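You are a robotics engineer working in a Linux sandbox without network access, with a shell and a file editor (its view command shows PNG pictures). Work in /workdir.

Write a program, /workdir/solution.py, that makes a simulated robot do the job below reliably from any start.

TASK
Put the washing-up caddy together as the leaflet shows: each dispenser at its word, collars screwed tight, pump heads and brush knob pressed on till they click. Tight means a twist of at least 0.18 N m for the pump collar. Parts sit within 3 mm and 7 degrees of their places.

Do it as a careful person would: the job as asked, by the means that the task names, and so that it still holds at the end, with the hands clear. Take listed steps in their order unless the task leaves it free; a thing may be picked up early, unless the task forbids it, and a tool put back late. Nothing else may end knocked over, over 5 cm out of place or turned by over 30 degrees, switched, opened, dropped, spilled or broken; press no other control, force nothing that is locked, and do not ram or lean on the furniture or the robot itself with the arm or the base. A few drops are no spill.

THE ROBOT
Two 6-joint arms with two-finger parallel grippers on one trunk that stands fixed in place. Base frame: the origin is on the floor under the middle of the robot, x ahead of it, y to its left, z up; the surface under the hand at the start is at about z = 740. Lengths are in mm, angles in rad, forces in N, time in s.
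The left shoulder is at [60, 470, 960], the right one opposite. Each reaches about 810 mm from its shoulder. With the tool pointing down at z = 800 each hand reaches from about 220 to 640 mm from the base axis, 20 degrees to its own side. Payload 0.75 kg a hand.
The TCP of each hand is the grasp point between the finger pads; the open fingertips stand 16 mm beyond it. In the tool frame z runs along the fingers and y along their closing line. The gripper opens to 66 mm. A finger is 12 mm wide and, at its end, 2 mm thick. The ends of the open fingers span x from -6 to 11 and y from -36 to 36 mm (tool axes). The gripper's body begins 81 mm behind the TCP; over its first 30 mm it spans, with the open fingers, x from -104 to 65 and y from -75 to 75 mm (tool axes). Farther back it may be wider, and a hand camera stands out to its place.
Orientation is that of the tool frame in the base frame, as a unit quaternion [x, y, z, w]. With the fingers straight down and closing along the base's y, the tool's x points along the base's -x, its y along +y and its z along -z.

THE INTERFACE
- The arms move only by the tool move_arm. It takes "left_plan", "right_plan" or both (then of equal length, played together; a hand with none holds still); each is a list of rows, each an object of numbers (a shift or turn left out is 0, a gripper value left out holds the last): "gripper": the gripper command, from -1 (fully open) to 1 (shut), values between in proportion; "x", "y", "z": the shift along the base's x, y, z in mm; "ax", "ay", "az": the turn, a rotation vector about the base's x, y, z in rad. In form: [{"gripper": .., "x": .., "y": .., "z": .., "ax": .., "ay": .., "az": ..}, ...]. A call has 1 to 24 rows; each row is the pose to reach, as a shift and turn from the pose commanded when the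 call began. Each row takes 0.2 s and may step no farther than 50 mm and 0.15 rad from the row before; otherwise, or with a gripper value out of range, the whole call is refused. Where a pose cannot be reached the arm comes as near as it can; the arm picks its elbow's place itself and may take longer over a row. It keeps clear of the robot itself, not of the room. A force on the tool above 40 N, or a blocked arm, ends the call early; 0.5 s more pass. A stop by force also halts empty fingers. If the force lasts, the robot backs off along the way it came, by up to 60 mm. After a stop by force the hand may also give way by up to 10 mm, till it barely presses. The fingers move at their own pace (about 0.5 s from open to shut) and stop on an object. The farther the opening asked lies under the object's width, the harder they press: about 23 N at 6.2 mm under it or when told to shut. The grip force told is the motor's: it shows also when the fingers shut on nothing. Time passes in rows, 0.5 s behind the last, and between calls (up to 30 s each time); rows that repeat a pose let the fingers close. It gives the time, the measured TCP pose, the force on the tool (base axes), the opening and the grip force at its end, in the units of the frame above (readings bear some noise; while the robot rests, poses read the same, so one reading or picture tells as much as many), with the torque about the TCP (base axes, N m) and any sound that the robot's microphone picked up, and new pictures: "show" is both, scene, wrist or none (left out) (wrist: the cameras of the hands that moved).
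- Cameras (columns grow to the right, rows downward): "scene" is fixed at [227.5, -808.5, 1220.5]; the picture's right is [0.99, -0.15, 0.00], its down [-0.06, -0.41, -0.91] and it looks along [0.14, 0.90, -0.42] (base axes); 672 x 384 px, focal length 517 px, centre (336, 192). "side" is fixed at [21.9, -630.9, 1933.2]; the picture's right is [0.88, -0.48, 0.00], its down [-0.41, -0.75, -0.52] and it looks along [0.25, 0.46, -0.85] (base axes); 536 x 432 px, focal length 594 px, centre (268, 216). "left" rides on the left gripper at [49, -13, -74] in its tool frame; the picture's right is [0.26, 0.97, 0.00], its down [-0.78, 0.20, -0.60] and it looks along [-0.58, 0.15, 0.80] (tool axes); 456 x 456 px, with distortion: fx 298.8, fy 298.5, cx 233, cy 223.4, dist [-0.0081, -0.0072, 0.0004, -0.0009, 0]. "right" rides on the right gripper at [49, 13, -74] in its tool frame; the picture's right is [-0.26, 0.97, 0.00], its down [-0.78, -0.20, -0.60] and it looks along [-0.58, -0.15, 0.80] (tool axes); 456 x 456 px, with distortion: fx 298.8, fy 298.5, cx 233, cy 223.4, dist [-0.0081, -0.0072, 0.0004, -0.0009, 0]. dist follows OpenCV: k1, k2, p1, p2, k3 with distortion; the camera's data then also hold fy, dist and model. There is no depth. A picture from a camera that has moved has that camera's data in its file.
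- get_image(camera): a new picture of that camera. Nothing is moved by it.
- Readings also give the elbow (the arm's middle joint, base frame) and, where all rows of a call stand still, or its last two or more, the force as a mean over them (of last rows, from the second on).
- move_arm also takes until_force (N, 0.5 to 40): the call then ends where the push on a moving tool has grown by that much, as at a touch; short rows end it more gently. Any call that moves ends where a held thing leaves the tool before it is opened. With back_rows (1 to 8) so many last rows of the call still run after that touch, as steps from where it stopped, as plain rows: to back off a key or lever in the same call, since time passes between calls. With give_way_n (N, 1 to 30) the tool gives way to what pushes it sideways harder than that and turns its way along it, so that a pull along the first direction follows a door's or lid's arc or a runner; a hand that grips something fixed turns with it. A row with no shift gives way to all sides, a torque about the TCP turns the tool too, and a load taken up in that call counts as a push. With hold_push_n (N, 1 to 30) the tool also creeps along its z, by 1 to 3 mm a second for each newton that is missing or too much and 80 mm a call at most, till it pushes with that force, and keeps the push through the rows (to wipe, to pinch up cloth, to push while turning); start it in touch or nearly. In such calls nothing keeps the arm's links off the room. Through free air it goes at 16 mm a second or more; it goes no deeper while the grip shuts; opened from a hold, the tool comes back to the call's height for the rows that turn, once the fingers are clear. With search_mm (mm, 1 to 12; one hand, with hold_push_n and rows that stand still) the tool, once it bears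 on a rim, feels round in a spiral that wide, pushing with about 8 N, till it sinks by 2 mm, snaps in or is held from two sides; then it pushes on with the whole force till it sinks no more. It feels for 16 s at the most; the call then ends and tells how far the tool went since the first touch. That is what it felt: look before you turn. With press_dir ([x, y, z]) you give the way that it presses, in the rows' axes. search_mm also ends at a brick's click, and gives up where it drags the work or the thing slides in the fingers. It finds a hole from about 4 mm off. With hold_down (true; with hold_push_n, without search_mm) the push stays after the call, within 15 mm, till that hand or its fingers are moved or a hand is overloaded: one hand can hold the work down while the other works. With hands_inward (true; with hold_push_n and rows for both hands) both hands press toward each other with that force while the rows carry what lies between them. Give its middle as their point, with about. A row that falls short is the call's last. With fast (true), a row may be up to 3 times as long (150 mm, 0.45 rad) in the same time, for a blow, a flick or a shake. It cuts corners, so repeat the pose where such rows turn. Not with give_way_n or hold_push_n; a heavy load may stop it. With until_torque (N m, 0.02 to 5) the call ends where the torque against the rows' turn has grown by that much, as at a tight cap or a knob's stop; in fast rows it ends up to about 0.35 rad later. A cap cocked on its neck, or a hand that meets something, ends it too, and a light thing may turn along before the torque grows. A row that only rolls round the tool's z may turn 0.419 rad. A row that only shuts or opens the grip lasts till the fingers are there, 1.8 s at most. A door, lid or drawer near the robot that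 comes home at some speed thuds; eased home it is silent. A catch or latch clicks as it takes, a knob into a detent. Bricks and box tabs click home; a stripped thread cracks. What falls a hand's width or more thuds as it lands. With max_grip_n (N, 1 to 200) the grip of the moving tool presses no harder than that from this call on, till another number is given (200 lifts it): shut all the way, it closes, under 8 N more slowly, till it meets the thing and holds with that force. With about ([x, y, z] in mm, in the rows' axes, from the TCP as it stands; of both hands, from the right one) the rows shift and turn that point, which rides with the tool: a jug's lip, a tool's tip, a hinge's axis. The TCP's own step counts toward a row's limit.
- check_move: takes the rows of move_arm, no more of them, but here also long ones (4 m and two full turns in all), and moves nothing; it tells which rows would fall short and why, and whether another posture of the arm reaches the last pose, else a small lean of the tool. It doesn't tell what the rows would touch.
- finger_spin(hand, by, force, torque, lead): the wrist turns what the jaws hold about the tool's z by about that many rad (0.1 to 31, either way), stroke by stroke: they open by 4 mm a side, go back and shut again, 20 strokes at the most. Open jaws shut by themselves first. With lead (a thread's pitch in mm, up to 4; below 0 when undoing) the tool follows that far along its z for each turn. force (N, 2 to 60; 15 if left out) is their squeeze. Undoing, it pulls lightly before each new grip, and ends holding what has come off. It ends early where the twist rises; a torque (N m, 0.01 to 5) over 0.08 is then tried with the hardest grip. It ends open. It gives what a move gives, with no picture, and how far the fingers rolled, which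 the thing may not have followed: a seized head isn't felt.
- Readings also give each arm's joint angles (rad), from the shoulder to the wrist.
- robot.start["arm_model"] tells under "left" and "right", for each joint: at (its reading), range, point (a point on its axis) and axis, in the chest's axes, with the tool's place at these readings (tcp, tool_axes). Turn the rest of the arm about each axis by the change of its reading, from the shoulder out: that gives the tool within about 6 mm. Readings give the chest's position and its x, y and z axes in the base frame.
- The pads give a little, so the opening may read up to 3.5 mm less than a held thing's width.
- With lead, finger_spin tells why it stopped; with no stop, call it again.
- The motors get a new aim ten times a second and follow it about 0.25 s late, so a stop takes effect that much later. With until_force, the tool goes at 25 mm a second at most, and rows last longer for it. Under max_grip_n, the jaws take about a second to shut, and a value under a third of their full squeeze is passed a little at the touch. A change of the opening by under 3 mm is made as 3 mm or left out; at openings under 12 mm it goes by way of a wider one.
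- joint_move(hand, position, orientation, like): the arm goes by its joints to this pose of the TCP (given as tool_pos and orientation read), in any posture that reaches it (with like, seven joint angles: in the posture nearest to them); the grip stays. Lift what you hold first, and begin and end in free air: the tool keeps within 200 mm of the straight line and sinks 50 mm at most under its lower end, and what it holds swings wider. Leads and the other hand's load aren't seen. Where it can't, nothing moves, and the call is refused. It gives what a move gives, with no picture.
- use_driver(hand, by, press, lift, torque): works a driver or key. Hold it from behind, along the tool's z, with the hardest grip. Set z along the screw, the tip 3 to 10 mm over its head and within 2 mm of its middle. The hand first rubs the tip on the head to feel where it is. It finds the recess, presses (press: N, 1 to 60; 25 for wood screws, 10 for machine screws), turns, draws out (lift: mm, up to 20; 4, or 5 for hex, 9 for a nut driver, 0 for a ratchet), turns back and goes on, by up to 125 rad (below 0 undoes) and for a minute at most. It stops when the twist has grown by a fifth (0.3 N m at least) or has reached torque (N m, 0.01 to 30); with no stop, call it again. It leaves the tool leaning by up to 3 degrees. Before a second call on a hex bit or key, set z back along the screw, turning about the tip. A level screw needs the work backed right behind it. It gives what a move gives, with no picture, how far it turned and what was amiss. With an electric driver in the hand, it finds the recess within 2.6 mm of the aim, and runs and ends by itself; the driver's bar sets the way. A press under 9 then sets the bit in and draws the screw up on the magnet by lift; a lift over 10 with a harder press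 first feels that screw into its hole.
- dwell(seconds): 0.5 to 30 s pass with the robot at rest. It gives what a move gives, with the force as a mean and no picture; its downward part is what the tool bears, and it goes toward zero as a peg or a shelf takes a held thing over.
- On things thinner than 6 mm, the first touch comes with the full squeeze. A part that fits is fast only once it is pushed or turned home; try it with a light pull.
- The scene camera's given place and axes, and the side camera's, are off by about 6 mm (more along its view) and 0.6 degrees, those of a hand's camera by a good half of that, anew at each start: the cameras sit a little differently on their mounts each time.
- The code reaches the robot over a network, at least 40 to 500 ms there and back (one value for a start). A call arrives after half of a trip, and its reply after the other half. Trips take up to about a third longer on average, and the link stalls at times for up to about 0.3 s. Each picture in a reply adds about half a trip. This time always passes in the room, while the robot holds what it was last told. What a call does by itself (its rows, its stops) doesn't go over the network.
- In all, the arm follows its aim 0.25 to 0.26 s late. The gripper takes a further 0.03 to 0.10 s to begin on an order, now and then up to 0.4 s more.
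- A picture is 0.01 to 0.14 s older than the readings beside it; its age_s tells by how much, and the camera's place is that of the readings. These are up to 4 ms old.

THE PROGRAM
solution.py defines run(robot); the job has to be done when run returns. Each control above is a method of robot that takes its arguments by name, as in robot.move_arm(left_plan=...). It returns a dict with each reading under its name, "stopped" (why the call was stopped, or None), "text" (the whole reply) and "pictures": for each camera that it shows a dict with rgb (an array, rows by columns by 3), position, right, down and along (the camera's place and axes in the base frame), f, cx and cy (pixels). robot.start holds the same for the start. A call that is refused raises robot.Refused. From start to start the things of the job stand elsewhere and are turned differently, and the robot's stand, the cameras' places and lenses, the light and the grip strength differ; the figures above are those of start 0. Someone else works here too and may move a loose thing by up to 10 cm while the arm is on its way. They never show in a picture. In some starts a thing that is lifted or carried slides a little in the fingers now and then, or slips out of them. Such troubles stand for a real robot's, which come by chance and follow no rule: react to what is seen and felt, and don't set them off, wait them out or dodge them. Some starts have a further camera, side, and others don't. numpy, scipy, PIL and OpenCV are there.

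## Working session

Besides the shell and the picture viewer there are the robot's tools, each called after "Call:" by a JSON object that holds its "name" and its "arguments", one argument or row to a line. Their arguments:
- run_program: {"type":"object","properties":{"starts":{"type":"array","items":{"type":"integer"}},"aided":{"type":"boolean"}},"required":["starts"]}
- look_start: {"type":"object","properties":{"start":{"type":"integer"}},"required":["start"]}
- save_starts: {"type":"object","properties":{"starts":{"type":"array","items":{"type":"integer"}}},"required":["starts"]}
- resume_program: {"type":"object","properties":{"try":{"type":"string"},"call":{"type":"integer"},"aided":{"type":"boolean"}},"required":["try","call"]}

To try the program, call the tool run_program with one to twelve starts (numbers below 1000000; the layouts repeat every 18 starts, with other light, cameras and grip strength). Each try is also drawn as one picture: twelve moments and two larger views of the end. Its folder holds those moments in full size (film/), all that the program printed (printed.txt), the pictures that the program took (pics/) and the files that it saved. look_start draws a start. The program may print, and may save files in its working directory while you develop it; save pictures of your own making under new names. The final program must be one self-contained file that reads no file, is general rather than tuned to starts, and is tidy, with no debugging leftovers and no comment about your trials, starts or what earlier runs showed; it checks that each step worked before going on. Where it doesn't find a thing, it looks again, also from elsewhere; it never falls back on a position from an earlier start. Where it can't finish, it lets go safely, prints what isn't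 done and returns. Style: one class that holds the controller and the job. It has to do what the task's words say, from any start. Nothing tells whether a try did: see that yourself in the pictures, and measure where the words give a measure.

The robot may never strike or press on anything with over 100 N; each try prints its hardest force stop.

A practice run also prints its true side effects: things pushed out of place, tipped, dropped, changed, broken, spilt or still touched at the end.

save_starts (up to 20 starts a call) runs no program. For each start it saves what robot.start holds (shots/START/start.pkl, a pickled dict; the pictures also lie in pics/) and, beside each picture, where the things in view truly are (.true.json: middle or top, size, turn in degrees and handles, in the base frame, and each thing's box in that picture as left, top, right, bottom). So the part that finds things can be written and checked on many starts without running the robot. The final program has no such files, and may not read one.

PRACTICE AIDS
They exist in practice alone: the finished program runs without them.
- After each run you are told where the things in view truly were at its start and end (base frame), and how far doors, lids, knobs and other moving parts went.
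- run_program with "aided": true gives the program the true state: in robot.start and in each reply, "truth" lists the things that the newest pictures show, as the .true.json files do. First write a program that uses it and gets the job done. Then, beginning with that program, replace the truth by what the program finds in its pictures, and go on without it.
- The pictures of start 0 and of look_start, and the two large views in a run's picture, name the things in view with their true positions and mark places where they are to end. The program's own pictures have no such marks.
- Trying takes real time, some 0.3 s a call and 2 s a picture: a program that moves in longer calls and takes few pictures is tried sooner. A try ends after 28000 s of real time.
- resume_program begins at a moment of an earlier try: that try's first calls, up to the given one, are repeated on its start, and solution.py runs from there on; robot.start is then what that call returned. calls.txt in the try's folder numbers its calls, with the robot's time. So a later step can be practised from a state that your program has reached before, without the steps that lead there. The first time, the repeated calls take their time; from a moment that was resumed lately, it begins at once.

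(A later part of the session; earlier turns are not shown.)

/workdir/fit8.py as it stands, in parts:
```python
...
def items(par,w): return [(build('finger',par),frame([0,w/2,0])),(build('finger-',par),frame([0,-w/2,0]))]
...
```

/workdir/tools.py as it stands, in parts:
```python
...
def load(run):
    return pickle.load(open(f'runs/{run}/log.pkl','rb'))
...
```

Call:
{"name": "run_program", "arguments": {
  "starts": [0,1,5,7],
  "aided": true
}}

```text
start 0: the program ran to its end; ended at 934 s after 471 calls; force stops 0; side effects: sinkset head0 is still touched; picture: runs/025_start0/film.png
truly, at the start (base frame, mm): caddy base middle [502.0, 9.0, 760.0], turned -86.0 degrees; dish soap dispenser middle [417.0, 367.0, 794.0], turned -117.0 degrees; soap pump middle [520.0, -213.0, 819.0], turned -97.0 degrees; hand soap dispenser middle [321.0, 163.0, 794.0], turned -7.0 degrees; soap pump middle [580.0, -220.0, 819.0], turned -97.0 degrees; drain grid middle [622.0, 303.0, 768.0], turned 131.0 degrees; pumice block middle [385.0, 247.0, 767.0], turned 45.0 degrees; laundry soap bar middle [422.0, -279.0, 767.0], turned 87.0 degrees; brush dish middle [384.0, -178.0, 752.0], turned -21.0 degrees; brush head middle [311.0, -288.0, 764.0], turned -139.0 degrees; pump collar middle [409.0, -14.0, 748.0], turned -70.0 degrees; pump head middle [309.0, 3.0, 750.0], turned 125.0 degrees; pump collar middle [355.0, 88.0, 748.0], turned -33.0 degrees; pump head middle [358.0, -108.0, 750.0], turned -72.0 degrees; brush knob middle [604.0, -117.0, 756.0], turned 68.0 degrees; pump block middle [550.0, -217.0, 776.0], turned -97.0 degrees
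truly, at the end (base frame, mm): caddy base middle [499.0, 9.0, 760.0], turned -88.0 degrees; dish soap dispenser middle [260.0, 468.0, 936.0], turned 179.0 degrees; soap pump middle [266.0, 469.0, 959.0], turned 45.0 degrees; hand soap dispenser middle [498.0, 51.0, 804.0], turned 2.0 degrees; soap pump middle [498.0, 52.0, 827.0], turned -12.0 degrees; drain grid middle [622.0, 303.0, 768.0], turned 131.0 degrees; pumice block middle [385.0, 247.0, 767.0], turned 45.0 degrees; laundry soap bar middle [422.0, -279.0, 767.0], turned 87.0 degrees; brush dish middle [384.0, -178.0, 752.0], turned -21.0 degrees; brush head middle [311.0, -288.0, 764.0], turned -139.0 degrees; pump collar middle [273.0, 469.0, 986.0], turned 79.0 degrees; pump head middle [270.0, 469.0, 1027.0], turned -90.0 degrees; pump collar middle [498.0, 51.0, 855.0], turned -170.0 degrees; pump head middle [358.0, -108.0, 750.0], turned -72.0 degrees; brush knob middle [604.0, -117.0, 756.0], turned 68.0 degrees; link tube middle [409.0, 472.0, 771.0], turned -90.0 degrees
lution.py", line 1364, in circle
    self.travel(hand, pointing(spot, np.arctan2(ahead[1], ahead[0]) + turn), 66)
    ~~~~~~~~~~~^^^^^^^^^^^^^^^^^^^^^^^^^^^^^^^^^^^^^^^^^^^^^^^^^^^^^^^^^^^^^^^^^
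  File "solution.py", line 1093, in travel
    down = self.line(hand, raised(frame, height - frame[2, 3]), frame)
  File "solution.py", line 1051, in line
    return [self.posture(hand, start @ twist(share * step)) for share in shares]
            ~~~~~~~~~~~~^^^^^^^^^^^^^^^^^^^^^^^^^^^^^^^^^^^
  File "solution.py", line 1044, in posture
    raise Mishap("out of reach")
<run_path>.Mishap: out of reach

start 1: the program ran to its end; ended at 564 s after 285 calls; force stops 1, the hardest at 44 N; side effects: sinkset collar1 is still touched; picture: runs/025_start1/film.png
truly, at the start (base frame, mm): caddy base middle [433.0, 110.0, 760.0], turned -90.0 degrees; dish soap dispenser middle [408.0, 480.0, 794.0], turned -128.0 degrees; soap pump middle [475.0, -186.0, 819.0], turned -85.0 degrees; hand soap dispenser middle [349.0, 366.0, 794.0], turned 68.0 degrees; soap pump middle [535.0, -181.0, 819.0], turned -85.0 degrees; drain grid middle [566.0, 195.0, 768.0], turned -85.0 degrees; pumice block middle [348.0, 108.0, 767.0], turned 3.0 degrees; laundry soap bar middle [547.0, -89.0, 767.0], turned -111.0 degrees; brush dish middle [302.0, -85.0, 752.0], turned -47.0 degrees; brush head middle [290.0, -174.0, 764.0], turned -172.0 degrees; pump collar middle [277.0, 317.0, 748.0], turned -32.0 degrees; pump head middle [287.0, 105.0, 750.0], turned 3.0 degrees; pump collar middle [276.0, 209.0, 748.0], turned 179.0 degrees; pump head middle [332.0, -10.0, 750.0], turned -114.0 degrees; brush knob middle [527.0, 38.0, 756.0], turned 69.0 degrees; filter spout middle [496.0, 576.0, 812.0], turned -90.0 degrees
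truly, at the end (base frame, mm): caddy base middle [435.0, 110.0, 765.0], turned -91.0 degrees; dish soap dispenser middle [449.0, 216.0, 811.0], turned 179.0 degrees; soap pump middle [446.0, 152.0, 832.0], turned -122.0 degrees; hand soap dispenser middle [443.0, 152.0, 808.0], turned -1.0 degrees; soap pump middle [454.0, 216.0, 833.0], turned -13.0 degrees; drain grid middle [566.0, 195.0, 768.0], turned -85.0 degrees; pumice block middle [348.0, 108.0, 767.0], turned 3.0 degrees; laundry soap bar middle [547.0, -89.0, 767.0], turned -111.0 degrees; brush dish middle [302.0, -85.0, 752.0], turned -47.0 degrees; brush head middle [290.0, -174.0, 764.0], turned -172.0 degrees; pump collar middle [277.0, 317.0, 748.0], turned -32.0 degrees; pump head middle [287.0, 105.0, 750.0], turned 3.0 degrees; pump collar middle [461.0, 215.0, 861.0], turned -7.0 degrees; pump head middle [332.0, -10.0, 750.0], turned -114.0 degrees; brush knob middle [527.0, 38.0, 756.0], turned 69.0 degrees; plate hoop middle [430.0, -545.0, 793.0], turned -90.0 degrees
alse)
    ~~~~~~~~~~~^^^^^^^^^^^^^^^^^^^^^^^^^^^^^^^^^^^^^^^^^^^^^^^^^^^^^^^^^^^^^^^^^^^^^^^^^^^^^^
  File "solution.py", line 1728, in follow
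    CaddyJob.follow(self, hand, postures, pace, opening, free)
    ~~~~~~~~~~~~~~~^^^^^^^^^^^^^^^^^^^^^^^^^^^^^^^^^^^^^^^^^^^
  File "solution.py", line 1027, in follow
    self.play(hand, aims, pace, opening)
    ~~~~~~~~~^^^^^^^^^^^^^^^^^^^^^^^^^^^
  File "solution.py", line 1016, in play
    raise Mishap(self.reading["stopped"])
<run_path>.Mishap: stopped in row 11 (left hand): the held thing left the tool; the commanded pose is now the measured one

start 5: the program ran to its end; ended at 836 s after 392 calls; force stops 0; side effects: sinkset collar0 is still touched; picture: runs/025_start5/film.png
truly, at the start (base frame, mm): caddy base middle [429.0, -59.0, 760.0], turned 83.0 degrees; dish soap dispenser middle [361.0, 150.0, 794.0], turned -79.0 degrees; soap pump middle [421.0, -263.0, 819.0], turned -112.0 degrees; hand soap dispenser middle [549.0, 149.0, 794.0], turned 152.0 degrees; soap pump middle [477.0, -286.0, 819.0], turned -112.0 degrees; drain grid middle [432.0, 311.0, 768.0], turned -35.0 degrees; pumice block middle [592.0, 240.0, 767.0], turned 150.0 degrees; laundry soap bar middle [560.0, -91.0, 767.0], turned -26.0 degrees; brush dish middle [284.0, -318.0, 752.0], turned 44.0 degrees; brush head middle [371.0, -368.0, 764.0], turned 12.0 degrees; pump collar middle [301.0, 70.0, 748.0], turned 10.0 degrees; pump head middle [297.0, -86.0, 750.0], turned 107.0 degrees; pump collar middle [296.0, 13.0, 748.0], turned -100.0 degrees; pump head middle [297.0, -174.0, 750.0], turned 60.0 degrees; brush knob middle [549.0, -205.0, 756.0], turned -176.0 degrees; pump block middle [449.0, -274.0, 776.0], turned -112.0 degrees
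truly, at the end (base frame, mm): caddy base middle [436.0, -47.0, 760.0], turned 81.0 degrees; dish soap dispenser middle [418.0, -154.0, 804.0], turned 171.0 degrees; soap pump middle [418.0, -153.0, 827.0], turned -104.0 degrees; hand soap dispenser middle [424.0, -87.0, 806.0], turned 171.0 degrees; soap pump middle [422.0, -86.0, 830.0], turned -102.0 degrees; drain grid middle [432.0, 311.0, 768.0], turned -35.0 degrees; pumice block middle [592.0, 240.0, 767.0], turned 150.0 degrees; laundry soap bar middle [560.0, -91.0, 767.0], turned -26.0 degrees; brush dish middle [284.0, -318.0, 752.0], turned 44.0 degrees; brush head middle [371.0, -368.0, 764.0], turned 12.0 degrees; pump collar middle [419.0, -86.0, 858.0], turned 144.0 degrees; pump head middle [297.0, -86.0, 750.0], turned 107.0 degrees; pump collar middle [418.0, -154.0, 855.0], turned 37.0 degrees; pump head middle [297.0, -174.0, 750.0], turned 60.0 degrees; brush knob middle [549.0, -205.0, 756.0], turned -176.0 degrees; pump block middle [449.0, -274.0, 776.0], turned -112.0 degrees
lse)
    ~~~~~~~~~~~^^^^^^^^^^^^^^^^^^^^^^^^^^^^^^^^^^^^^^^^^^^^^^^^^^^^^^^^^^^^^^^^^^^^^^^^^^^^^^
  File "solution.py", line 1728, in follow
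    CaddyJob.follow(self, hand, postures, pace, opening, free)
    ~~~~~~~~~~~~~~~^^^^^^^^^^^^^^^^^^^^^^^^^^^^^^^^^^^^^^^^^^^
  File "solution.py", line 1027, in follow
    self.play(hand, aims, pace, opening)
    ~~~~~~~~~^^^^^^^^^^^^^^^^^^^^^^^^^^^
  File "solution.py", line 1016, in play
    raise Mishap(self.reading["stopped"])
<run_path>.Mishap: stopped in row 12 (right hand): the held thing left the tool; the commanded pose is now the measured one

start 7: the program ran to its end; ended at 744 s after 414 calls; force stops 0; side effects: sinkset head0 is still touched; picture: runs/025_start7/film.png
truly, at the start (base frame, mm): caddy base middle [466.0, 0.0, 760.0], turned -91.0 degrees; dish soap dispenser middle [565.0, 309.0, 794.0], turned 156.0 degrees; soap pump middle [511.0, -200.0, 819.0], turned -93.0 degrees; hand soap dispenser middle [440.0, 242.0, 794.0], turned -108.0 degrees; soap pump middle [570.0, -204.0, 819.0], turned -93.0 degrees; drain grid middle [345.0, 222.0, 768.0], turned 12.0 degrees; pumice block middle [566.0, 123.0, 767.0], turned 179.0 degrees; laundry soap bar middle [419.0, -285.0, 767.0], turned 26.0 degrees; brush dish middle [357.0, -145.0, 752.0], turned -69.0 degrees; brush head middle [338.0, -226.0, 764.0], turned 103.0 degrees; pump collar middle [325.0, 121.0, 748.0], turned -176.0 degrees; pump head middle [362.0, -23.0, 750.0], turned -82.0 degrees; pump collar middle [296.0, -6.0, 748.0], turned -103.0 degrees; pump head middle [352.0, -77.0, 750.0], turned -88.0 degrees; brush knob middle [569.0, -71.0, 756.0], turned 100.0 degrees; pump block middle [540.0, -202.0, 776.0], turned -93.0 degrees
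truly, at the end (base frame, mm): caddy base middle [465.0, 0.0, 760.0], turned -93.0 degrees; dish soap dispenser middle [284.0, 463.0, 936.0], turned 118.0 degrees; soap pump middle [288.0, 464.0, 960.0], turned -107.0 degrees; hand soap dispenser middle [467.0, 42.0, 804.0], turned -94.0 degrees; soap pump middle [467.0, 41.0, 827.0], turned -103.0 degrees; drain grid middle [345.0, 222.0, 768.0], turned 12.0 degrees; pumice block middle [566.0, 123.0, 767.0], turned 179.0 degrees; laundry soap bar middle [419.0, -285.0, 767.0], turned 26.0 degrees; brush dish middle [357.0, -145.0, 752.0], turned -69.0 degrees; brush head middle [338.0, -226.0, 764.0], turned 103.0 degrees; pump collar middle [293.0, 465.0, 987.0], turned 43.0 degrees; pump head middle [289.0, 461.0, 1028.0], turned -62.0 degrees; pump collar middle [467.0, 42.0, 855.0], turned 68.0 degrees; pump head middle [352.0, -77.0, 750.0], turned -88.0 degrees; brush knob middle [569.0, -71.0, 756.0], turned 100.0 degrees; link tube middle [409.0, 472.0, 771.0], turned -90.0 degrees
lution.py", line 1364, in circle
    self.travel(hand, pointing(spot, np.arctan2(ahead[1], ahead[0]) + turn), 66)
    ~~~~~~~~~~~^^^^^^^^^^^^^^^^^^^^^^^^^^^^^^^^^^^^^^^^^^^^^^^^^^^^^^^^^^^^^^^^^
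  File "solution.py", line 1093, in travel
    down = self.line(hand, raised(frame, height - frame[2, 3]), frame)
  File "solution.py", line 1051, in line
    return [self.posture(hand, start @ twist(share * step)) for share in shares]
            ~~~~~~~~~~~~^^^^^^^^^^^^^^^^^^^^^^^^^^^^^^^^^^^
  File "solution.py", line 1044, in posture
    raise Mishap("out of reach")
<run_path>.Mishap: out of reach
```

```bash
cd /workdir; grep -v "^ snap\|see " runs/025_start0/log.txt | cut -c1-150 | head -150
```

```text
leaflet 0.55
pump block 0.56
DISH dispenser 0.53
HANDS dispenser 0.53
soap 0.74
brush 0.6
knob 0.54
grid 0.54
dish 0.61
pumice 0.65
first head 0.57
second head 0.55
first collar 0.46
second collar 0.44
== survey call 39 t=80.7 cpu=26
== room call 39 t=80.7 cpu=27
plan DISH dispenser left 0.2 tilt 10 slant [-0.  0.  0.] spot None taker None
  grasp miss [ 1.26  0.27  0.7   0.05  0.05 -0.25]
  width 23.0 24 22.9
  easiest 0.09690206520660753
  off [-2.32 -1.4   0.16 -0.19  0.16  0.02]
  entered 0 [-0.77  0.1  -4.85 -0.17  0.1   0.37]
  seated [ 0.13  0.54 -1.04  0.22 -0.14  0.01]
  seen [-0.36  0.13 -0.29  0.08 -0.08  0.13]
  in place? [ 0.33 -0.02 -1.24 -0.57 -0.05  0.37]
== DISH dispenser call 61 t=140.9 cpu=29
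plan HANDS dispenser left 0.5 tilt 15 slant [0. 0. 0.] spot None taker None
  grasp miss [ 0.89  0.26  0.45  0.07  0.36 -0.21]
  width 22.9 24 23.5
  easiest 0.3011130763973899
  off [-0.65 -0.73  0.25 -0.17  0.06 -0.28]
  entered 0 [-0.26  1.09 -5.5   0.55  0.28 -0.35]
  seated [ 1.07  0.16 -0.71 -0.06 -0.03 -0.13]
  seen [ 0.63 -0.27 -0.56 -0.2  -0.15  0.07]
  in place? [ 0.29  0.53 -0.87 -0.34 -0.11 -0.24]
== HANDS dispenser call 84 t=176.9 cpu=31
plan first pump right 3.4 tilt 55 slant [ 0. -0. -0.] spot None taker left
  grasp miss [-1.12 -0.21 -1.44 -0.15  0.07 -0.3 ]
  width 14.6 16 23.1
  grasp miss [ 1.4   0.49  0.75 -0.04 -0.   -0.03]
  width 10.6 12 23.2
  easiest 0.549727794034718
  off [-1.2  -1.85 -1.8   0.23  0.02 -0.44]
  off [ 0.99  1.11  0.14 -0.23  0.14 -0.43]
  entered 0 [ 1.26  2.45 -3.26 -0.72  0.03 -0.48]
  off [ 1.12 -3.95  2.01  0.02  0.77  0.65]
  off [-0.84 -0.14  0.61  0.57  0.34  0.19]
  entered 0 [ 0.13  1.05 -2.65  0.32 -0.58  0.82]
  seated [ 0.51  1.51 -0.16  0.36 -0.07 -0.22]
  seen [ 0.37  0.3  -0.03  0.61 -0.17  0.23]
  in place? [ 0.12 -0.15  0.24  0.45 -0.46  0.23]
== first pump call 136 t=270.5 cpu=34
plan second pump right 1.9 tilt 40 slant [ 0.  0. -0.] spot None taker None
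  grasp miss [-1.16 -0.66 -2.14 -0.18  0.03  0.07]
  width 10.9 12 22.9
  easiest 1.006014195623996
  off [ 0.06  0.62 -1.2  -0.   -0.27 -0.23]
  entered 0 [-0.81 -1.1  -4.31  0.   -0.07 -0.17]
  off [2.38 0.98 0.11 0.02 0.37 0.33]
  off [ 0.67  0.56 -1.34  0.11  0.19  0.58]
  entered 0 [ 1.31 -0.3  -5.53  0.09 -0.22  0.64]
  seated [ 0.56 -0.25 -0.12 -0.17  0.05 -0.05]
  seen [-0.1  -0.72 -0.28  0.26  0.15 -0.62]
  in place? [-0.5   0.19 -0.28  0.04 -0.23 -0.63]
== second pump call 170 t=328.7 cpu=35
plan first collar left 1.1 tilt 15 slant [ 0.  0. -0.] spot None taker None
  grasp miss [-2.36 -2.16 -2.74  0.37 -0.33 -0.21]
  width 31.2 32 22.6
  easiest 0.4636331631635354
  off [-0.58  0.97  3.67 -0.01 -0.06 -0.23]
  off [ 0.49 -0.28  1.48 -0.09 -0.43 -0.11]
  entered 0 [ 0.23  0.07 -4.95  0.19  0.54 -0.1 ]
  off [-1.01  0.08 -1.91 -0.09  0.33  0.38]
  entered 0 [-0.88 -0.14 -4.5   0.14  0.69  0.37]
  seated [ 0.95  0.38 -0.63 -0.11 -0.19 -0.09]
  seen [ 0.22 -0.11 -0.73  0.23 -0.18 -0.03]
  in place? [-0.03  0.08 -0.59 -0.42  0.3  -0.03]
  width 31.0 32 23.2
  stroke 0 -0.07 [-3.7  2.6 -1.5] [-0.02 -0.15 -5.43]
  width 31.2 32 22.8
  stroke 1 -0.09 [ 5.5 -4.1  0.7] [-0.02 -0.15 -6.37]
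  width 31.2 32 23.2
  stroke 2 -0.08 [ 5.2 -4.2  1.7] [-0.02 -0.15 -7.3 ]
  width 30.9 32 23.0
  stroke 3 -0.04 [-3.7  2.2 -0.6] [-0.08 -0.21 -8.3 ]
  width 30.9 32 23.5
  stroke 4 -0.09 [ 6.2 -4.5  0.9] [-0.08 -0.21 -9.24]
  width 31.0 32 22.9
  stroke 5 -0.05 [-4.7  3.1 -0.8] [ -0.08  -0.21 -10.17]
  width 31.0 32 23.0
  stroke 6 -0.21 [ 8.8 -6.5  0.6] [  0.07  -0.11 -10.8 ]
  width 30.9 32 22.8
  stroke 7 -0.22 [ 7.3 -6.4  0.5] [  0.07  -0.11 -10.8 ]
  screwed 2 [  0.14   0.19 -10.74]
== first collar call 248 t=506.1 cpu=39
plan second collar left 1.5 tilt 20 slant [ 0. -0.  0.] spot None taker None
  grasp miss [-1.1  -0.19 -0.34 -0.11 -0.03  0.13]
  width 30.9 32 23.9
  easiest 0.625465157208879
  off [ 1.52  0.86  0.38 -0.1   0.21 -0.  ]
  entered 0 [-1.58  0.87 -7.1   0.46  0.71  0.49]
  off [ 0.2   1.67 -1.41  0.25 -0.24 -0.44]
  entered 0 [-0.04 -0.38 -5.22  0.07 -0.57 -0.63]
  seated [ 0.19 -0.   -0.83 -0.14  0.29  0.12]
  seen [-0.17 -0.66 -0.65  0.18  0.12 -0.1 ]
  in place? [ 0.64  0.4  -0.85 -0.2  -0.08 -0.11]
  width 30.7 32 22.7
  stroke 0 -0.05 [ 7.6 -6.9  1.2] [ 0.28  0.17 -5.28]
  width 30.9 32 23.5
  stroke 1 -0.1 [-8.   6.  -1.9] [ 0.28  0.17 -5.91]
  width 30.9 32 22.6
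  stroke 2 -0.14 [-3.1  1.5  2.1] [ 0.28  0.17 -6.53]
  width 30.9 32 23.1
  stroke 3 -0.1 [-7.   4.7 -1.4] [ 0.32  0.26 -7.26]
  width 30.9 32 23.5
  stroke 4 -0.09 [-7.3  5.5 -1.2] [ 0.32  0.26 -7.88]
  width 31.0 32 22.4
  stroke 5 -0.12 [ 8.4 -6.5  1.4] [ 0.32  0.26 -8.51]
  width 30.9 32 23.2
  stroke 6 -0.07 [-5.8  3.6 -0.9] [ 0.22  0.35 -9.15]
  width 31.0 32 23.2
  stroke 7 -0.02 [-7.6  5.  -0.9] [ 0.22  0.35 -9.77]
  width 30.9 32 22.8
  stroke 8 -0.11 [-4.5  2.5 -1.1] [  0.22   0.35 -10.4 ]
  width 30.9 32 23.4
  stroke 9 -0.14 [ 4.2 -3.1  0.1] [  0.33   0.39 -10.96]
  width 31.0 32 23.3
  stroke 10 -0.35 [ 0.6 -0.6  0.6] [  0.33   0.39 -10.96]
  width 30.7 32 22.9
  stroke 11 -0.01 [-0.3  0.2 -0.2] [  0.33   0.39 -10.96]
  width 30.9 32 23.1
  stroke 12 -0.26 [0.4 0.2 0.6] [  0.37   0.37 -10.99]
  width 30.7 32 22.7
  stroke 13 -0.06 [ 3.4 -3.   1.3] [  0.37   0.37 -10.99]
  width 30.9 32 23.1
  stroke 14 -0.21 [-2.7  0.5 -0.1] [  0.37   0.37 -10.99]
  width 30.7 32 23.5
  stroke 15 -0.15 [-1.4  0.5  0.6] [  0.4    0.32 -10.98]
  screwed 0 [  0.48   0.41 -11.18]
== second collar call 353 t=736.4 cpu=44
plan first head left 1.0 tilt 10 slant [-0.  0. -0.] spot None taker None
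  grasp miss [ 1.52 -0.6   0.84  0.12  0.12  0.06]
  width 20.2 21 22.4
  easiest 0.41047417766912386
  off [-2.41 -1.19  0.07  0.24 -0.47 -0.21]
  off [-0.39 -0.88 -0.    0.35 -0.36 -0.14]
  entered 0 [ 0.58 -0.12 -1.22  0.36 -0.51 -0.26]
  off [-0.6  -0.75 -1.64 -0.44 -0.18 -0.25]
  entered 1 [-0.49 -0.45 -0.72 -0.32 -0.35 -0.31]
  off [ 0.4  -0.53 -1.77 -0.57  0.79  0.09]
```

```bash
cd /workdir; sed -n '/plan first head/,$p' runs/025_start0/log.txt | grep -v "^ snap\|see \(base\|DISH\)" | cut -c1-170 | head -90
```

```text
plan first head left 1.0 tilt 10 slant [-0.  0. -0.] spot None taker None
  see first head [0.72] 95 [-0.24 -0.2  -0.33 -0.14 -0.09 -0.8 ]
  see first head [0.71] 117 [ 0.14 -0.05 -0.3  -0.2  -0.08  0.05]
  grasp miss [ 1.52 -0.6   0.84  0.12  0.12  0.06]
  width 20.2 21 22.4
  see first head [0.8] 135 [-0.06 -0.43  0.27 -0.98  0.01  0.5 ]
  easiest 0.41047417766912386
  see first head [0.82] 134 [-0.06  0.04 -0.04  0.14  0.17 -0.2 ]
  see first pump [0.62] 41 [-0.6  -0.13  0.18  0.   -0.59 -0.01]
  see first head [0.8] 134 [-0.   -0.06  0.04 -0.04  0.06 -0.1 ]
  see first pump [0.67] 11 [-0.15 -0.1  -0.01  0.02 -0.28  0.  ]
  off [-2.41 -1.19  0.07  0.24 -0.47 -0.21]
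  see first head [0.8] 134 [-0.    0.04  0.06  0.13  0.07 -0.07]
  off [-0.39 -0.88 -0.    0.35 -0.36 -0.14]
  entered 0 [ 0.58 -0.12 -1.22  0.36 -0.51 -0.26]
  see first head [0.78] 133 [-0.03  0.11  0.09 -0.68  0.1  -0.26]
  off [-0.6  -0.75 -1.64 -0.44 -0.18 -0.25]
  entered 1 [-0.49 -0.45 -0.72 -0.32 -0.35 -0.31]
  see first head [0.79] 133 [-0.02 -0.    0.03 -0.35  0.09 -0.17]
  see first pump [0.47 0.56 0.73] 10 [ 0.15  0.01  0.    0.09 -0.76 -0.  ]
  off [ 0.4  -0.53 -1.77 -0.57  0.79  0.09]
  entered 2 [ 0.45 -0.05 -0.72 -0.73  1.1   0.1 ]
  see first head [0.78] 134 [-0.   -0.05  0.12 -0.6   0.08 -0.22]
  see first pump [0.83] 12 [-0.09 -0.13 -0.24  0.   -0.09  0.  ]
  off [-1.47  0.24 -1.63 -0.83  0.07 -0.1 ]
  entered 3 [-0.44  0.61 -1.08 -0.7   0.05 -0.31]
  see first head [0.76] 134 [-0.    0.01  0.12 -1.06 -0.04 -0.11]
  see first pump [0.6  0.69] 13 [ 0.36  0.62  0.32  0.05 -0.44 -0.  ]
  off [ 0.77 -2.04 -1.13 -1.2   0.9   0.17]
  see first head [0.8] 134 [-0.01 -0.11 -0.   -0.64 -0.03 -0.05]
  see first pump [0.66] 11 [ 0.06 -0.06  0.03  0.03 -0.3  -0.  ]
  off [ 0.06  0.19 -0.18 -0.32 -0.12  0.43]
  entered 4 [ 0.77 -0.08  0.05 -0.51 -0.33  0.4 ]
  see first head [0.71] 132 [-0.04  0.04  0.11 -1.19 -0.   -0.2 ]
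  see first pump [0.56 0.59 0.64] 23 [-0.06  0.27 -1.13  0.49 -0.03  0.  ]
  off [ 0.89  1.53  3.51 -1.17 -0.28 -0.34]
  see first head [0.76] 131 [-0.02 -0.06  0.03 -0.65  0.02 -0.12]
  see first pump [0.57 0.64] 12 [-0.06  0.51  0.22  0.07 -0.33 -0.  ]
  off [ 0.62 -1.59 -0.18 -0.57 -0.05 -0.2 ]
  entered 5 [ 1.13  2.22  2.23  0.35 -0.02 -0.42]
  see first head [0.77] 131 [ 0.   -0.06  0.03 -0.51 -0.01 -0.09]
  see first pump [0.66] 12 [-0.07 -0.06 -0.05  0.03 -0.22  0.  ]
  off [ 0.7  -0.21 -0.84 -0.3  -0.29  0.  ]
  entered 6 [-0.34 -1.28 -0.19 -0.32  0.52 -0.28]
  see first head [0.75] 131 [-0.05 -0.04  0.07 -1.05 -0.03 -0.03]
  see first pump [0.64] 20 [ 0.06 -0.46 -0.92  0.35 -0.09  0.  ]
  off [ 1.39  1.29  1.45 -0.93 -0.2   0.28]
  entered 7 [ 1.41 -0.54  1.13 -1.67 -0.12  0.46]
MISHAP the first head does not go in
  easiest 0.42031513645184115
  see first head [0.75] 131 [-0.02 -0.04  0.09 -0.7  -0.05  0.09]
  see first pump [0.61 0.67] 53 [-0.56 -1.51  2.27  0.32  0.17 -0.01]
  see first head [0.77] 131 [-0.02 -0.09  0.04 -0.37 -0.02 -0.  ]
  see first pump [0.53 0.6  0.4 ] 23 [-0.03 -0.63  2.49 -0.73  0.16  0.  ]
  off [-0.23 -0.27  1.07  0.65 -0.55 -0.11]
  entered 0 [ 0.29  0.52 -1.08  0.52 -0.17 -0.41]
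  see first head [0.76] 132 [ 0.02 -0.09  0.04 -0.25 -0.04  0.02]
  see first pump [0.63] 17 [-0.21 -0.16  0.16 -0.06  0.21  0.  ]
  off [ 0.26  0.41 -0.44 -0.04 -0.38 -0.29]
  entered 1 [-0.72  0.03 -1.49 -0.54  0.2  -0.33]
  see first head [0.77] 131 [ 0.   -0.05  0.02 -0.11 -0.01  0.02]
  see first pump [0.56 0.61 0.64] 23 [ 0.05 -0.58  1.34 -0.02  0.08  0.  ]
  off [ 0.72  0.65  1.65 -0.07 -0.23  0.08]
  entered 2 [ 0.36  0.1  -1.45 -0.59  0.43  0.1 ]
  see first head [0.77] 131 [ 0.01 -0.04  0.02 -0.09 -0.03  0.03]
  see first pump [0.6  0.62] 21 [-0.29 -0.08  0.27 -0.04  0.31 -0.  ]
  off [-0.01 -0.52  1.6  -0.19 -0.28 -0.12]
  entered 3 [-0.37  0.94 -2.48 -0.33  0.36 -0.15]
  see first head [0.76] 131 [ 0.01 -0.04  0.02 -0.04 -0.04  0.  ]
  see first pump [0.6  0.59 0.67] 24 [-0.16  0.02  0.49 -0.25 -0.07 -0.01]
  off [ 0.19 -0.09  1.52  0.17  0.07 -0.1 ]
  entered 4 [ 0.23 -2.47 -3.03 -0.92  0.46  0.01]
  seated [-0.31  0.75  4.85  0.31 -0.44  0.19]
  press 0 False [-0.31  0.75  4.85  0.31 -0.44  0.19] [ 7.9 -7.9  3. ]
  press 4 False [-0.57 -1.01  3.24  0.39 -0.68  0.23] [-4.6  3.5  0.8]
  press 8 False [-0.6  -1.01  2.24  0.39 -0.79  0.46] [ 0.3 -1.8  5.8]
  press 12 False [-1.03 -1.22  2.3   0.34 -0.71  0.48] [-1.8  0.7  6.5]
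  press 16 False [-1.11 -0.95  1.61  0.29 -0.78  0.42] [-0.3  1.   9.6]
  press 20 False [-1.33 -1.03  1.39  0.27 -0.71  0.42] [ 3.7 -3.5 12.1]
  !! 446 move_arm None ['heard: snap']
  press 24 False [-2.23 -1.56 -3.22 -0.06 -0.36  0.64] [ 8.1 -8.  15. ]
  press 28 False [-2.36 -1.96 -3.29 -0.25 -0.31  0.6 ] [-2.6  2.6 13.5]
MISHAP the first head did not click
  easiest 0.4532582451471312
  see first head [0.73] 132 [-0.    0.1   0.26  0.76 -0.04  0.07]
  see first pump [0.27 0.34 0.31] 73 [ 5.91  0.15 -3.4   0.4   1.55  0.04]
MISHAP the first pump is not where it was
MISHAP out of reach
MISHAP out of reach
MISHAP out of reach
```

```bash
cd /workdir; for s in 1 5 7; do echo "#### $s"; grep "^==\|^plan\|MISHAP\|!!\|entered\|screwed" runs/025_start$s/log.txt | cut -c1-150 | awk '/entered 0/{next} {print}' | head -48; done
```

```text
#### 1
== survey call 40 t=80.4 cpu=25
== room call 40 t=80.4 cpu=26
plan DISH dispenser left 0.0 tilt 0 slant [0. 0. 0.] spot None taker None
== DISH dispenser call 62 t=138.1 cpu=28
plan HANDS dispenser left 0.1 tilt 0 slant [-0.  0. -0.] spot None taker None
== HANDS dispenser call 85 t=173.3 cpu=30
plan first pump right 3.5 tilt 55 slant [ 0. -0. -0.] spot None taker left
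== first pump call 133 t=256.0 cpu=32
plan second pump right 3.3 tilt 55 slant [-0.  0.  0.] spot None taker None
== second pump call 160 t=303.9 cpu=33
plan first collar left 0.8 tilt 0 slant [-0.  0.  0.] spot None taker None
  !! 230 move_arm stopped in row 6 (left hand): the held thing left the tool; the commanded pose is now the measured one ['stopped in row 6 (left hand
MISHAP stopped in row 6 (left hand): the held thing left the tool; the commanded pose is now the measured one
  !! 240 move_arm stopped in row 12 (left hand): the held thing left the tool; the commanded pose is now the measured one ['stopped in row 12 (left ha
MISHAP stopped in row 12 (left hand): the held thing left the tool; the commanded pose is now the measured one
  !! 254 move_arm stopped in row 5 (left hand): the held thing left the tool; the commanded pose is now the measured one ['stopped in row 5 (left hand
MISHAP stopped in row 5 (left hand): the held thing left the tool; the commanded pose is now the measured one
  !! 262 move_arm stopped in row 7 (left hand): the force on the tool passed its limit at 44 N (the readings are from after the stop); the commanded p
MISHAP stopped in row 7 (left hand): the force on the tool passed its limit at 44 N (the readings are from after the stop); the commanded pose is now 
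  !! 263 move_arm None ['stops so far: 1, the hardest at 44 N']
  !! 264 move_arm None ['stops so far: 1, the hardest at 44 N']
  !! 265 move_arm None ['stops so far: 1, the hardest at 44 N']
  !! 266 move_arm None ['stops so far: 1, the hardest at 44 N']
  !! 267 move_arm None ['stops so far: 1, the hardest at 44 N']
  !! 268 move_arm None ['stops so far: 1, the hardest at 44 N']
  !! 269 move_arm None ['stops so far: 1, the hardest at 44 N']
  !! 270 move_arm stopped in row 12 (left hand): the held thing left the tool; the commanded pose is now the measured one ['stops so far: 1, the harde
MISHAP stopped in row 12 (left hand): the held thing left the tool; the commanded pose is now the measured one
  !! 271 move_arm None ['stops so far: 1, the hardest at 44 N']
  !! 272 move_arm None ['stops so far: 1, the hardest at 44 N']
  !! 273 move_arm None ['stops so far: 1, the hardest at 44 N']
  !! 274 move_arm None ['stops so far: 1, the hardest at 44 N']
  !! 275 move_arm None ['stops so far: 1, the hardest at 44 N']
  !! 276 move_arm None ['stops so far: 1, the hardest at 44 N']
  !! 277 move_arm None ['stops so far: 1, the hardest at 44 N']
  !! 278 move_arm None ['stops so far: 1, the hardest at 44 N']
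  !! 279 move_arm None ['stops so far: 1, the hardest at 44 N']
  !! 280 move_arm None ['stops so far: 1, the hardest at 44 N']
  !! 281 move_arm None ['stops so far: 1, the hardest at 44 N']
  !! 282 move_arm None ['stops so far: 1, the hardest at 44 N']
  !! 283 move_arm None ['stops so far: 1, the hardest at 44 N']
  !! 284 move_arm None ['stops so far: 1, the hardest at 44 N']
  !! 285 move_arm stopped in row 11 (left hand): the held thing left the tool; the commanded pose is now the measured one ['stops so far: 1, the harde
MISHAP stopped in row 11 (left hand): the held thing left the tool; the commanded pose is now the measured one
#### 5
== survey call 40 t=85.8 cpu=26
== room call 40 t=85.8 cpu=27
plan DISH dispenser right 1.5 tilt 35 slant [ 0.  0. -0.] spot None taker None
  entered 1 [ 0.36  0.53 -2.56 -0.19 -0.5   0.12]
== DISH dispenser call 72 t=167.1 cpu=28
plan HANDS dispenser left 1.3 tilt 35 slant [-0.  0.  0.] spot None taker None
== HANDS dispenser call 96 t=212.2 cpu=30
plan first pump right 0.1 tilt 5 slant [ 0.  0. -0.] spot None taker None
== first pump call 125 t=266.6 cpu=32
plan second pump right 0.2 tilt 10 slant [-0. -0. -0.] spot None taker None
== second pump call 154 t=316.0 cpu=34
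plan first collar right 0.7 tilt 0 slant [ 0.  0. -0.] spot None taker None
  entered 1 [ 0.11  0.03 -1.14 -0.05  0.17  0.19]
  entered 2 [ 1.33 -1.34 -3.06 -1.1  -0.32  0.48]
  screwed 2 [ -0.19   0.18 -10.89]
== first collar call 238 t=504.3 cpu=39
plan second collar right 1.0 tilt 10 slant [ 0. -0.  0.] spot None taker None
  entered 1 [-0.12 -0.06 -2.31 -0.24  0.46 -0.1 ]
  entered 2 [ 0.43 -0.52 -4.48 -0.58 -0.04  0.06]
  entered 1 [-0.14 -0.29 -5.39 -0.84  0.05  0.37]
  !! 334 move_arm stopped in row 11 (right hand): the held thing left the tool; the commanded pose is now the measured one ['stopped in row 11 (right 
MISHAP stopped in row 11 (right hand): the held thing left the tool; the commanded pose is now the measured one
  !! 349 move_arm stopped in row 5 (right hand): the held thing left the tool; the commanded pose is now the measured one ['stopped in row 5 (right ha
MISHAP stopped in row 5 (right hand): the held thing left the tool; the commanded pose is now the measured one
  !! 361 move_arm stopped in row 5 (right hand): the held thing left the tool; the commanded pose is now the measured one ['stopped in row 5 (right ha
MISHAP stopped in row 5 (right hand): the held thing left the tool; the commanded pose is now the measured one
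  !! 372 move_arm stopped in row 11 (right hand): the held thing left the tool; the commanded pose is now the measured one ['stopped in row 11 (right 
MISHAP stopped in row 11 (right hand): the held thing left the tool; the commanded pose is now the measured one
  !! 382 move_arm stopped in row 14 (right hand): the held thing left the tool; the commanded pose is now the measured one ['stopped in row 14 (right 
MISHAP stopped in row 14 (right hand): the held thing left the tool; the commanded pose is now the measured one
  !! 392 move_arm stopped in row 12 (right hand): the held thing left the tool; the commanded pose is now the measured one ['stopped in row 12 (right 
MISHAP stopped in row 12 (right hand): the held thing left the tool; the commanded pose is now the measured one
#### 7
== survey call 38 t=73.2 cpu=26
== room call 38 t=73.2 cpu=27
plan DISH dispenser left 0.1 tilt 5 slant [ 0. -0. -0.] spot None taker None
== DISH dispenser call 62 t=132.8 cpu=29
plan HANDS dispenser left 0.3 tilt 10 slant [-0. -0. -0.] spot None taker None
== HANDS dispenser call 88 t=167.9 cpu=31
plan first pump right 2.6 tilt 45 slant [ 0. -0. -0.] spot None taker None
== first pump call 132 t=234.7 cpu=32
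plan second pump right 1.4 tilt 35 slant [0. 0. 0.] spot None taker None
== second pump call 167 t=284.1 cpu=34
plan first collar left 0.8 tilt 5 slant [0. 0. 0.] spot None taker None
  screwed 2 [ -0.08  -0.24 -10.69]
== first collar call 240 t=440.5 cpu=39
plan second collar left 1.2 tilt 10 slant [-0.  0.  0.] spot None taker None
  screwed 2 [  0.02   0.03 -10.83]
== second collar call 313 t=590.1 cpu=42
plan first head left 0.8 tilt 10 slant [ 0. -0.  0.] spot None taker None
  entered 1 [-0.03  0.46 -2.44 -0.53  0.11 -0.03]
  entered 2 [ 0.    0.16 -1.27  0.02 -0.09 -0.1 ]
  entered 3 [-0.2   0.66 -1.62 -0.53  0.57 -0.01]
  entered 4 [-0.41 -1.64 -1.42 -0.99  0.64 -0.01]
  entered 5 [ 1.24  2.33 -1.16  0.51 -0.25  0.19]
  entered 6 [-1.28 -0.73 -1.29 -0.07  0.51 -0.17]
  entered 7 [ 2.32 -0.81 -0.18 -0.66 -0.2  -0.13]
MISHAP the first head does not go in
  !! 380 move_arm None ['heard: snap']
MISHAP the first head did not click
MISHAP the first pump is not where it was
MISHAP out of reach
MISHAP out of reach
MISHAP out of reach
```

```bash
cd /workdir; python - <<'E'
import tools
L=tools.load('025_start0'); r=[r for r in L if r['n']==446][0]; print({k:v for k,v in r.items() if k not in('text','call','pictures') and not k.startswith(('left','right','chest'))})
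E
sed -n '/plan first collar/,$p' runs/025_start1/log.txt | grep -v "^ snap\|see \(base\|DISH\)\|width" | cut -c1-120 | head -56; echo; sed -n '/plan second collar/,$p' runs/025_start5/log.txt | grep -v "^ snap\|see \|width" | cut -c1-120 | head -42
```

```text
{'stopped': None, 'clock': 884.8, 'heard': 'snap', 'truth': [{'name': 'caddy base', 'centre': [499.0, 9.0, 760.0], 'size': [280.0, 92.0, 40.0], 'yaw': -88.0, 'tilt': 0, 'foot_top_z': [740.0, 780.0]}, {'name': 'dish soap dispenser', 'centre': [494.0, 118.0, 804.0], 'size': [50.0, 50.0, 108.0], 'yaw': -178.0, 'tilt': 1, 'foot_top_z': [750.0, 859.0]}, {'name': 'soap pump', 'centre': [494.0, 118.0, 828.0], 'size': [23.0, 23.0, 135.0], 'yaw': 47.0, 'tilt': 1, 'foot_top_z': [760.0, 895.0]}, {'name': 'hand soap dispenser', 'centre': [498.0, 51.0, 804.0], 'size': [50.0, 50.0, 108.0], 'yaw': 2.0, 'tilt': 0, 'foot_top_z': [750.0, 858.0]}, {'name': 'soap pump', 'centre': [498.0, 52.0, 827.0], 'size': [23.0, 23.0, 135.0], 'yaw': -12.0, 'tilt': 0, 'foot_top_z': [760.0, 895.0]}, {'name': 'drain grid', 'centre': [622.0, 303.0, 768.0], 'size': [66.0, 74.0, 56.0], 'yaw': 131.0, 'tilt': 0, 'foot_top_z': [740.0, 796.0]}, {'name': 'pumice block', 'centre': [385.0, 247.0, 767.0], 'size': [25.0, 70.0, 54.0], 'yaw': 45.0, 'tilt': 0, 'foot_top_z': [740.0, 794.0]}, {'name': 'laundry soap bar', 'centre': [422.0, -279.0, 767.0], 'size': [25.0, 70.0, 54.0], 'yaw': 87.0, 'tilt': 0, 'foot_top_z': [740.0, 794.0]}, {'name': 'brush dish', 'centre': [384.0, -178.0, 752.0], 'size': [56.0, 56.0, 24.0], 'yaw': -21.0, 'tilt': 0, 'foot_top_z': [740.0, 764.0]}, {'name': 'brush head', 'centre': [311.0, -288.0, 764.0], 'size': [44.0, 44.0, 48.0], 'yaw': -139.0, 'tilt': 0, 'foot_top_z': [740.0, 788.0]}, {'name': 'pump collar', 'centre': [494.0, 118.0, 856.0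], 'size': [32.0, 32.0, 17.0], 'yaw': 81.0, 'tilt': 1, 'foot_top_z': [847.0, 864.0]}, {'name': 'pump head', 'centre': [481.0, 118.0, 894.0], 'size': [21.0, 45.0, 20.0], 'yaw': -87.0, 'tilt': 1, 'foot_top_z': [884.0, 905.0]}, {'name': 'pump collar', 'centre': [498.0, 51.0, 855.0], 'size': [32.0, 32.0, 17.0], 'yaw': -170.0, 'tilt': 0, 'foot_top_z': [847.0, 864.0]}, {'name': 'pump head', 'centre': [358.0, -108.0, 750.0], 'size': [21.0, 45.0, 20.0], 'yaw': -72.0, 'tilt': 0, 'foot_top_z': [740.0, 760.0]}, {'name': 'brush knob', 'centre': [604.0, -117.0, 756.0], 'size': [32.0, 32.0, 32.0], 'yaw': 68.0, 'tilt': 0, 'foot_top_z': [740.0, 772.0]}, {'name': 'washing-up caddy leaflet', 'centre': [758.0, -12.0, 873.0], 'size': [420.0, 193.0, 265.0], 'yaw': -86.0, 'tilt': 0, 'foot_top_z': [740.0, 1005.0]}], 'wall': 1798129843.357901, 'cpu': 48.981797875, 'n': 446, 'aim': array([ 0.73874507,  0.68022983,  1.13783258, -0.19633066,  1.2117421 ,
        0.88367843]), 'hand': 'left'}
plan first collar left 0.8 tilt 0 slant [-0.  0.  0.] spot None taker None
  see first collar [0.63] 116 [ 0.72 -1.01 -0.6  -0.01  0.06  0.  ]
  see first collar [0.73] 153 [ 0.25  0.08 -0.2   0.01  0.    0.01]
  grasp miss [-1.68  0.19 -0.86 -0.02 -0.11  0.31]
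  see first collar [0.8] 179 [ 0.52 -0.57  0.16 -0.13 -0.08 -0.03]
  easiest 0.34022248955986933
  see first collar [0.72] 179 [-0.04  0.04  0.19  0.05 -0.1  -0.2 ]
  see first pump [0.72] 46 [-0.43 -0.25  0.09  0.15 -0.04  0.01]
  see first collar [0.77] 177 [-0.01  0.02  0.06  0.02  0.04  0.03]
  see first pump [0.54 0.55 0.58] 44 [-0.27 -0.15  0.14 -0.29  0.21  0.02]
  off [ 0.01  0.32 -2.54  0.01 -0.02  0.02]
  see first collar [0.74] 179 [ 0.01  0.03  0.04  0.01 -0.04 -0.13]
  see first pump [0.59 0.59 0.64] 42 [-0.1  -0.04  0.1   0.09  0.01 -0.  ]
  off [ 1.05 -1.51  1.03 -0.14 -0.15  0.16]
  entered 0 [-1.04  0.49 -6.87  1.28  1.16  0.03]
  see first collar [0.78] 177 [-0.01 -0.01 -0.01 -0.02  0.06  0.  ]
  see first pump [0.77] 54 [-0.15 -0.07  0.11  0.03 -0.3   0.01]
  off [-0.59  1.24 -1.55  0.66  0.13  0.27]
  entered 0 [-0.06 -0.16 -4.25  0.76  0.4   0.25]
  seated [ 0.61 -0.19 -1.12  0.02  0.17 -0.01]
  see first collar [0.83] 144 [-0.1   0.04  0.04  0.23  0.22 -0.05]
  see first pump [0.76] 88 [-0.18 -0.18  0.24  0.09 -0.26 -0.  ]
  seen [ 0.5  -0.16 -1.07  0.3   0.4   0.08]
  see first pump [0.74] 69 [ 0.05  0.06  0.3  -0.01  0.02  0.  ]
  see first collar [0.76] 121 [-0.05 -0.24 -0.16 -0.    0.27  0.02]
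  in place? [-0.    0.3  -1.24 -0.46  0.42  0.09]
  see first pump [0.63] 49 [ 0.03  0.28  0.2  -0.18  0.01  0.01]
  see first collar [0.71] 100 [ 0.02  0.03 -0.39 -0.1  -0.24 -0.02]
  see first pump [0.69] 74 [0.13 0.01 0.3  0.05 0.05 0.01]
  see first collar [0.73] 128 [-0.04  0.13 -0.19  0.01 -0.27 -0.  ]
  stroke 0 -0.01 [ 7.5 -5.7 -2.4] [ 0.    0.07 -5.58]
  stroke 1 -0.01 [ 1.8 -1.2 -2.5] [ 0.    0.07 -6.62]
  stroke 2 0.01 [ 1.7 -1.3 -3.5] [ 0.    0.07 -7.66]
  see first pump [0.73] 92 [ 0.25 -0.    0.41 -0.06  0.1   0.03]
  see first collar [0.79] 146 [ 0.05 -0.06 -0.07 -0.03  0.01  0.03]
  stroke 3 -0.05 [ 2.5 -2.6 -1.8] [ 0.02  0.03 -8.72]
  stroke 4 0.02 [ 8.5 -6.2 -1.3] [ 0.02  0.03 -9.76]
  stroke 5 0.0 [ 2.4 -2.1 -2.3] [  0.02   0.03 -10.75]
  see first pump [0.77] 97 [ 0.28  0.12  0.16 -0.2   0.21  0.02]
  see first collar [0.8] 145 [ 0.11 -0.05 -0.21  0.14  0.01 -0.01]
  !! 230 move_arm stopped in row 6 (left hand): the held thing left the tool; the commanded pose is now the measured one
MISHAP stopped in row 6 (left hand): the held thing left the tool; the commanded pose is now the measured one
  see first pump [0.33 0.25 0.37] 60 [ 0.16  0.21  0.11  0.02  0.15 -0.04]
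  see first collar [0.27 0.27 0.57] 85 [-12.72  -5.07   4.75   3.25  -4.71   0.03]
  see first pump [0.24 0.35 0.37] 99 [-5.21 -3.69 -1.76 -0.2   0.02 -0.02]
  see first collar [0.36 0.55 0.57] 117 [ 0.88 -0.05  1.04  0.99 -1.64 -0.01]
  !! 240 move_arm stopped in row 12 (left hand): the held thing left the tool; the commanded pose is now the measured on
MISHAP stopped in row 12 (left hand): the held thing left the tool; the commanded pose is now the measured one
  see first pump [0.2  0.44 0.42] 69 [-0.21  6.    3.27 -0.25 -0.93  0.07]
  see first collar [0.23 0.29 0.55] 90 [10.97 -0.   -7.73 -7.37  3.05  0.07]
  see first pump [0.68] 89 [-0.16  1.26  0.62 -1.53 -0.2  -0.01]
  see first collar [0.54 0.73] 125 [-0.26  2.08 -1.07 -1.31  4.08  0.  ]
  stroke 0 -0.39 [ 8.  -7.2 -1. ] [ -0.28  -2.66 -12.3 ]
  !! 254 move_arm stopped in row 5 (left hand): the held thing left the tool; the commanded pose is now the measured one
MISHAP stopped in row 5 (left hand): the held thing left the tool; the commanded pose is now the measured one
  see first pump [0.34 0.34 0.44] 77 [ -0.23 -10.37  -6.86  -0.29   1.64  -0.02]

plan second collar right 1.0 tilt 10 slant [ 0. -0.  0.] spot None taker None
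  grasp miss [ 0.69  0.02 -0.3  -0.17  0.11 -0.2 ]
  easiest 0.37613534695466455
  off [-1.12 -1.12  0.91  0.17 -0.18 -0.25]
  entered 0 [-0.5  -0.01 -1.9  -0.06 -0.2  -0.22]
  off [ 0.47 -0.98 -0.55  0.03 -0.   -0.23]
  entered 1 [-0.12 -0.06 -2.31 -0.24  0.46 -0.1 ]
  off [ 0.79 -0.02  2.44  0.49  0.09 -0.21]
  off [-0.81 -0.76  1.21 -0.05  0.05 -0.1 ]
  entered 2 [ 0.43 -0.52 -4.48 -0.58 -0.04  0.06]
  off [ 0.73 -1.57 -1.91 -0.47  0.27 -0.02]
  off [ 0.01 -0.13  0.64 -0.17  0.05 -0.1 ]
  entered 0 [ 0.43  0.02 -2.09 -0.71  0.14 -0.02]
  off [ 0.04 -0.58 -0.24 -0.26 -0.23  0.25]
  entered 1 [-0.14 -0.29 -5.39 -0.84  0.05  0.37]
  seated [ 0.14  2.56  1.84  0.48  0.07 -0.14]
  seen [-0.06  0.68 -1.    0.15  0.05 -0.49]
  in place? [ 0.45 -0.19 -0.96  0.04  0.05 -0.47]
  stroke 0 -0.02 [ 9.1  9.5 -0.7] [ 0.42  0.28 -5.57]
  stroke 1 -0.06 [ 7.9  9.2 -0.7] [ 0.42  0.28 -6.61]
  stroke 2 -0.04 [ 8.5  8.7 -0.6] [ 0.42  0.28 -7.65]
  stroke 3 -0.07 [ 5.1  4.5 -2.7] [ 0.32  0.24 -8.86]
  stroke 4 -0.05 [10.7 10.6 -2.8] [ 0.32  0.24 -9.9 ]
  stroke 5 -0.11 [ 8.6  8.9 -1.1] [  0.32   0.24 -10.89]
  stroke 6 -0.49 [ 9.5  9.4 -0.9] [  0.2    0.29 -10.9 ]
  !! 334 move_arm stopped in row 11 (right hand): the held thing left the tool; the commanded pose is now the measured o
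MISHAP stopped in row 11 (right hand): the held thing left the tool; the commanded pose is now the measured one
  stroke 0 -0.48 [ 8.9  9.4 -0.8] [  3.76   1.92 -14.54]
  !! 349 move_arm stopped in row 5 (right hand): the held thing left the tool; the commanded pose is now the measured on
MISHAP stopped in row 5 (right hand): the held thing left the tool; the commanded pose is now the measured one
  !! 361 move_arm stopped in row 5 (right hand): the held thing left the tool; the commanded pose is now the measured on
MISHAP stopped in row 5 (right hand): the held thing left the tool; the commanded pose is now the measured one
  !! 372 move_arm stopped in row 11 (right hand): the held thing left the tool; the commanded pose is now the measured o
MISHAP stopped in row 11 (right hand): the held thing left the tool; the commanded pose is now the measured one
  !! 382 move_arm stopped in row 14 (right hand): the held thing left the tool; the commanded pose is now the measured o
MISHAP stopped in row 14 (right hand): the held thing left the tool; the commanded pose is now the measured one
  !! 392 move_arm stopped in row 12 (right hand): the held thing left the tool; the commanded pose is now the measured o
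MISHAP stopped in row 12 (right hand): the held thing left the tool; the commanded pose is now the measured one
Traceback (most recent call last):
  File "solution.py", line 1749, in run
    experiment(J)
    ~~~~~~~~~~^^^
```

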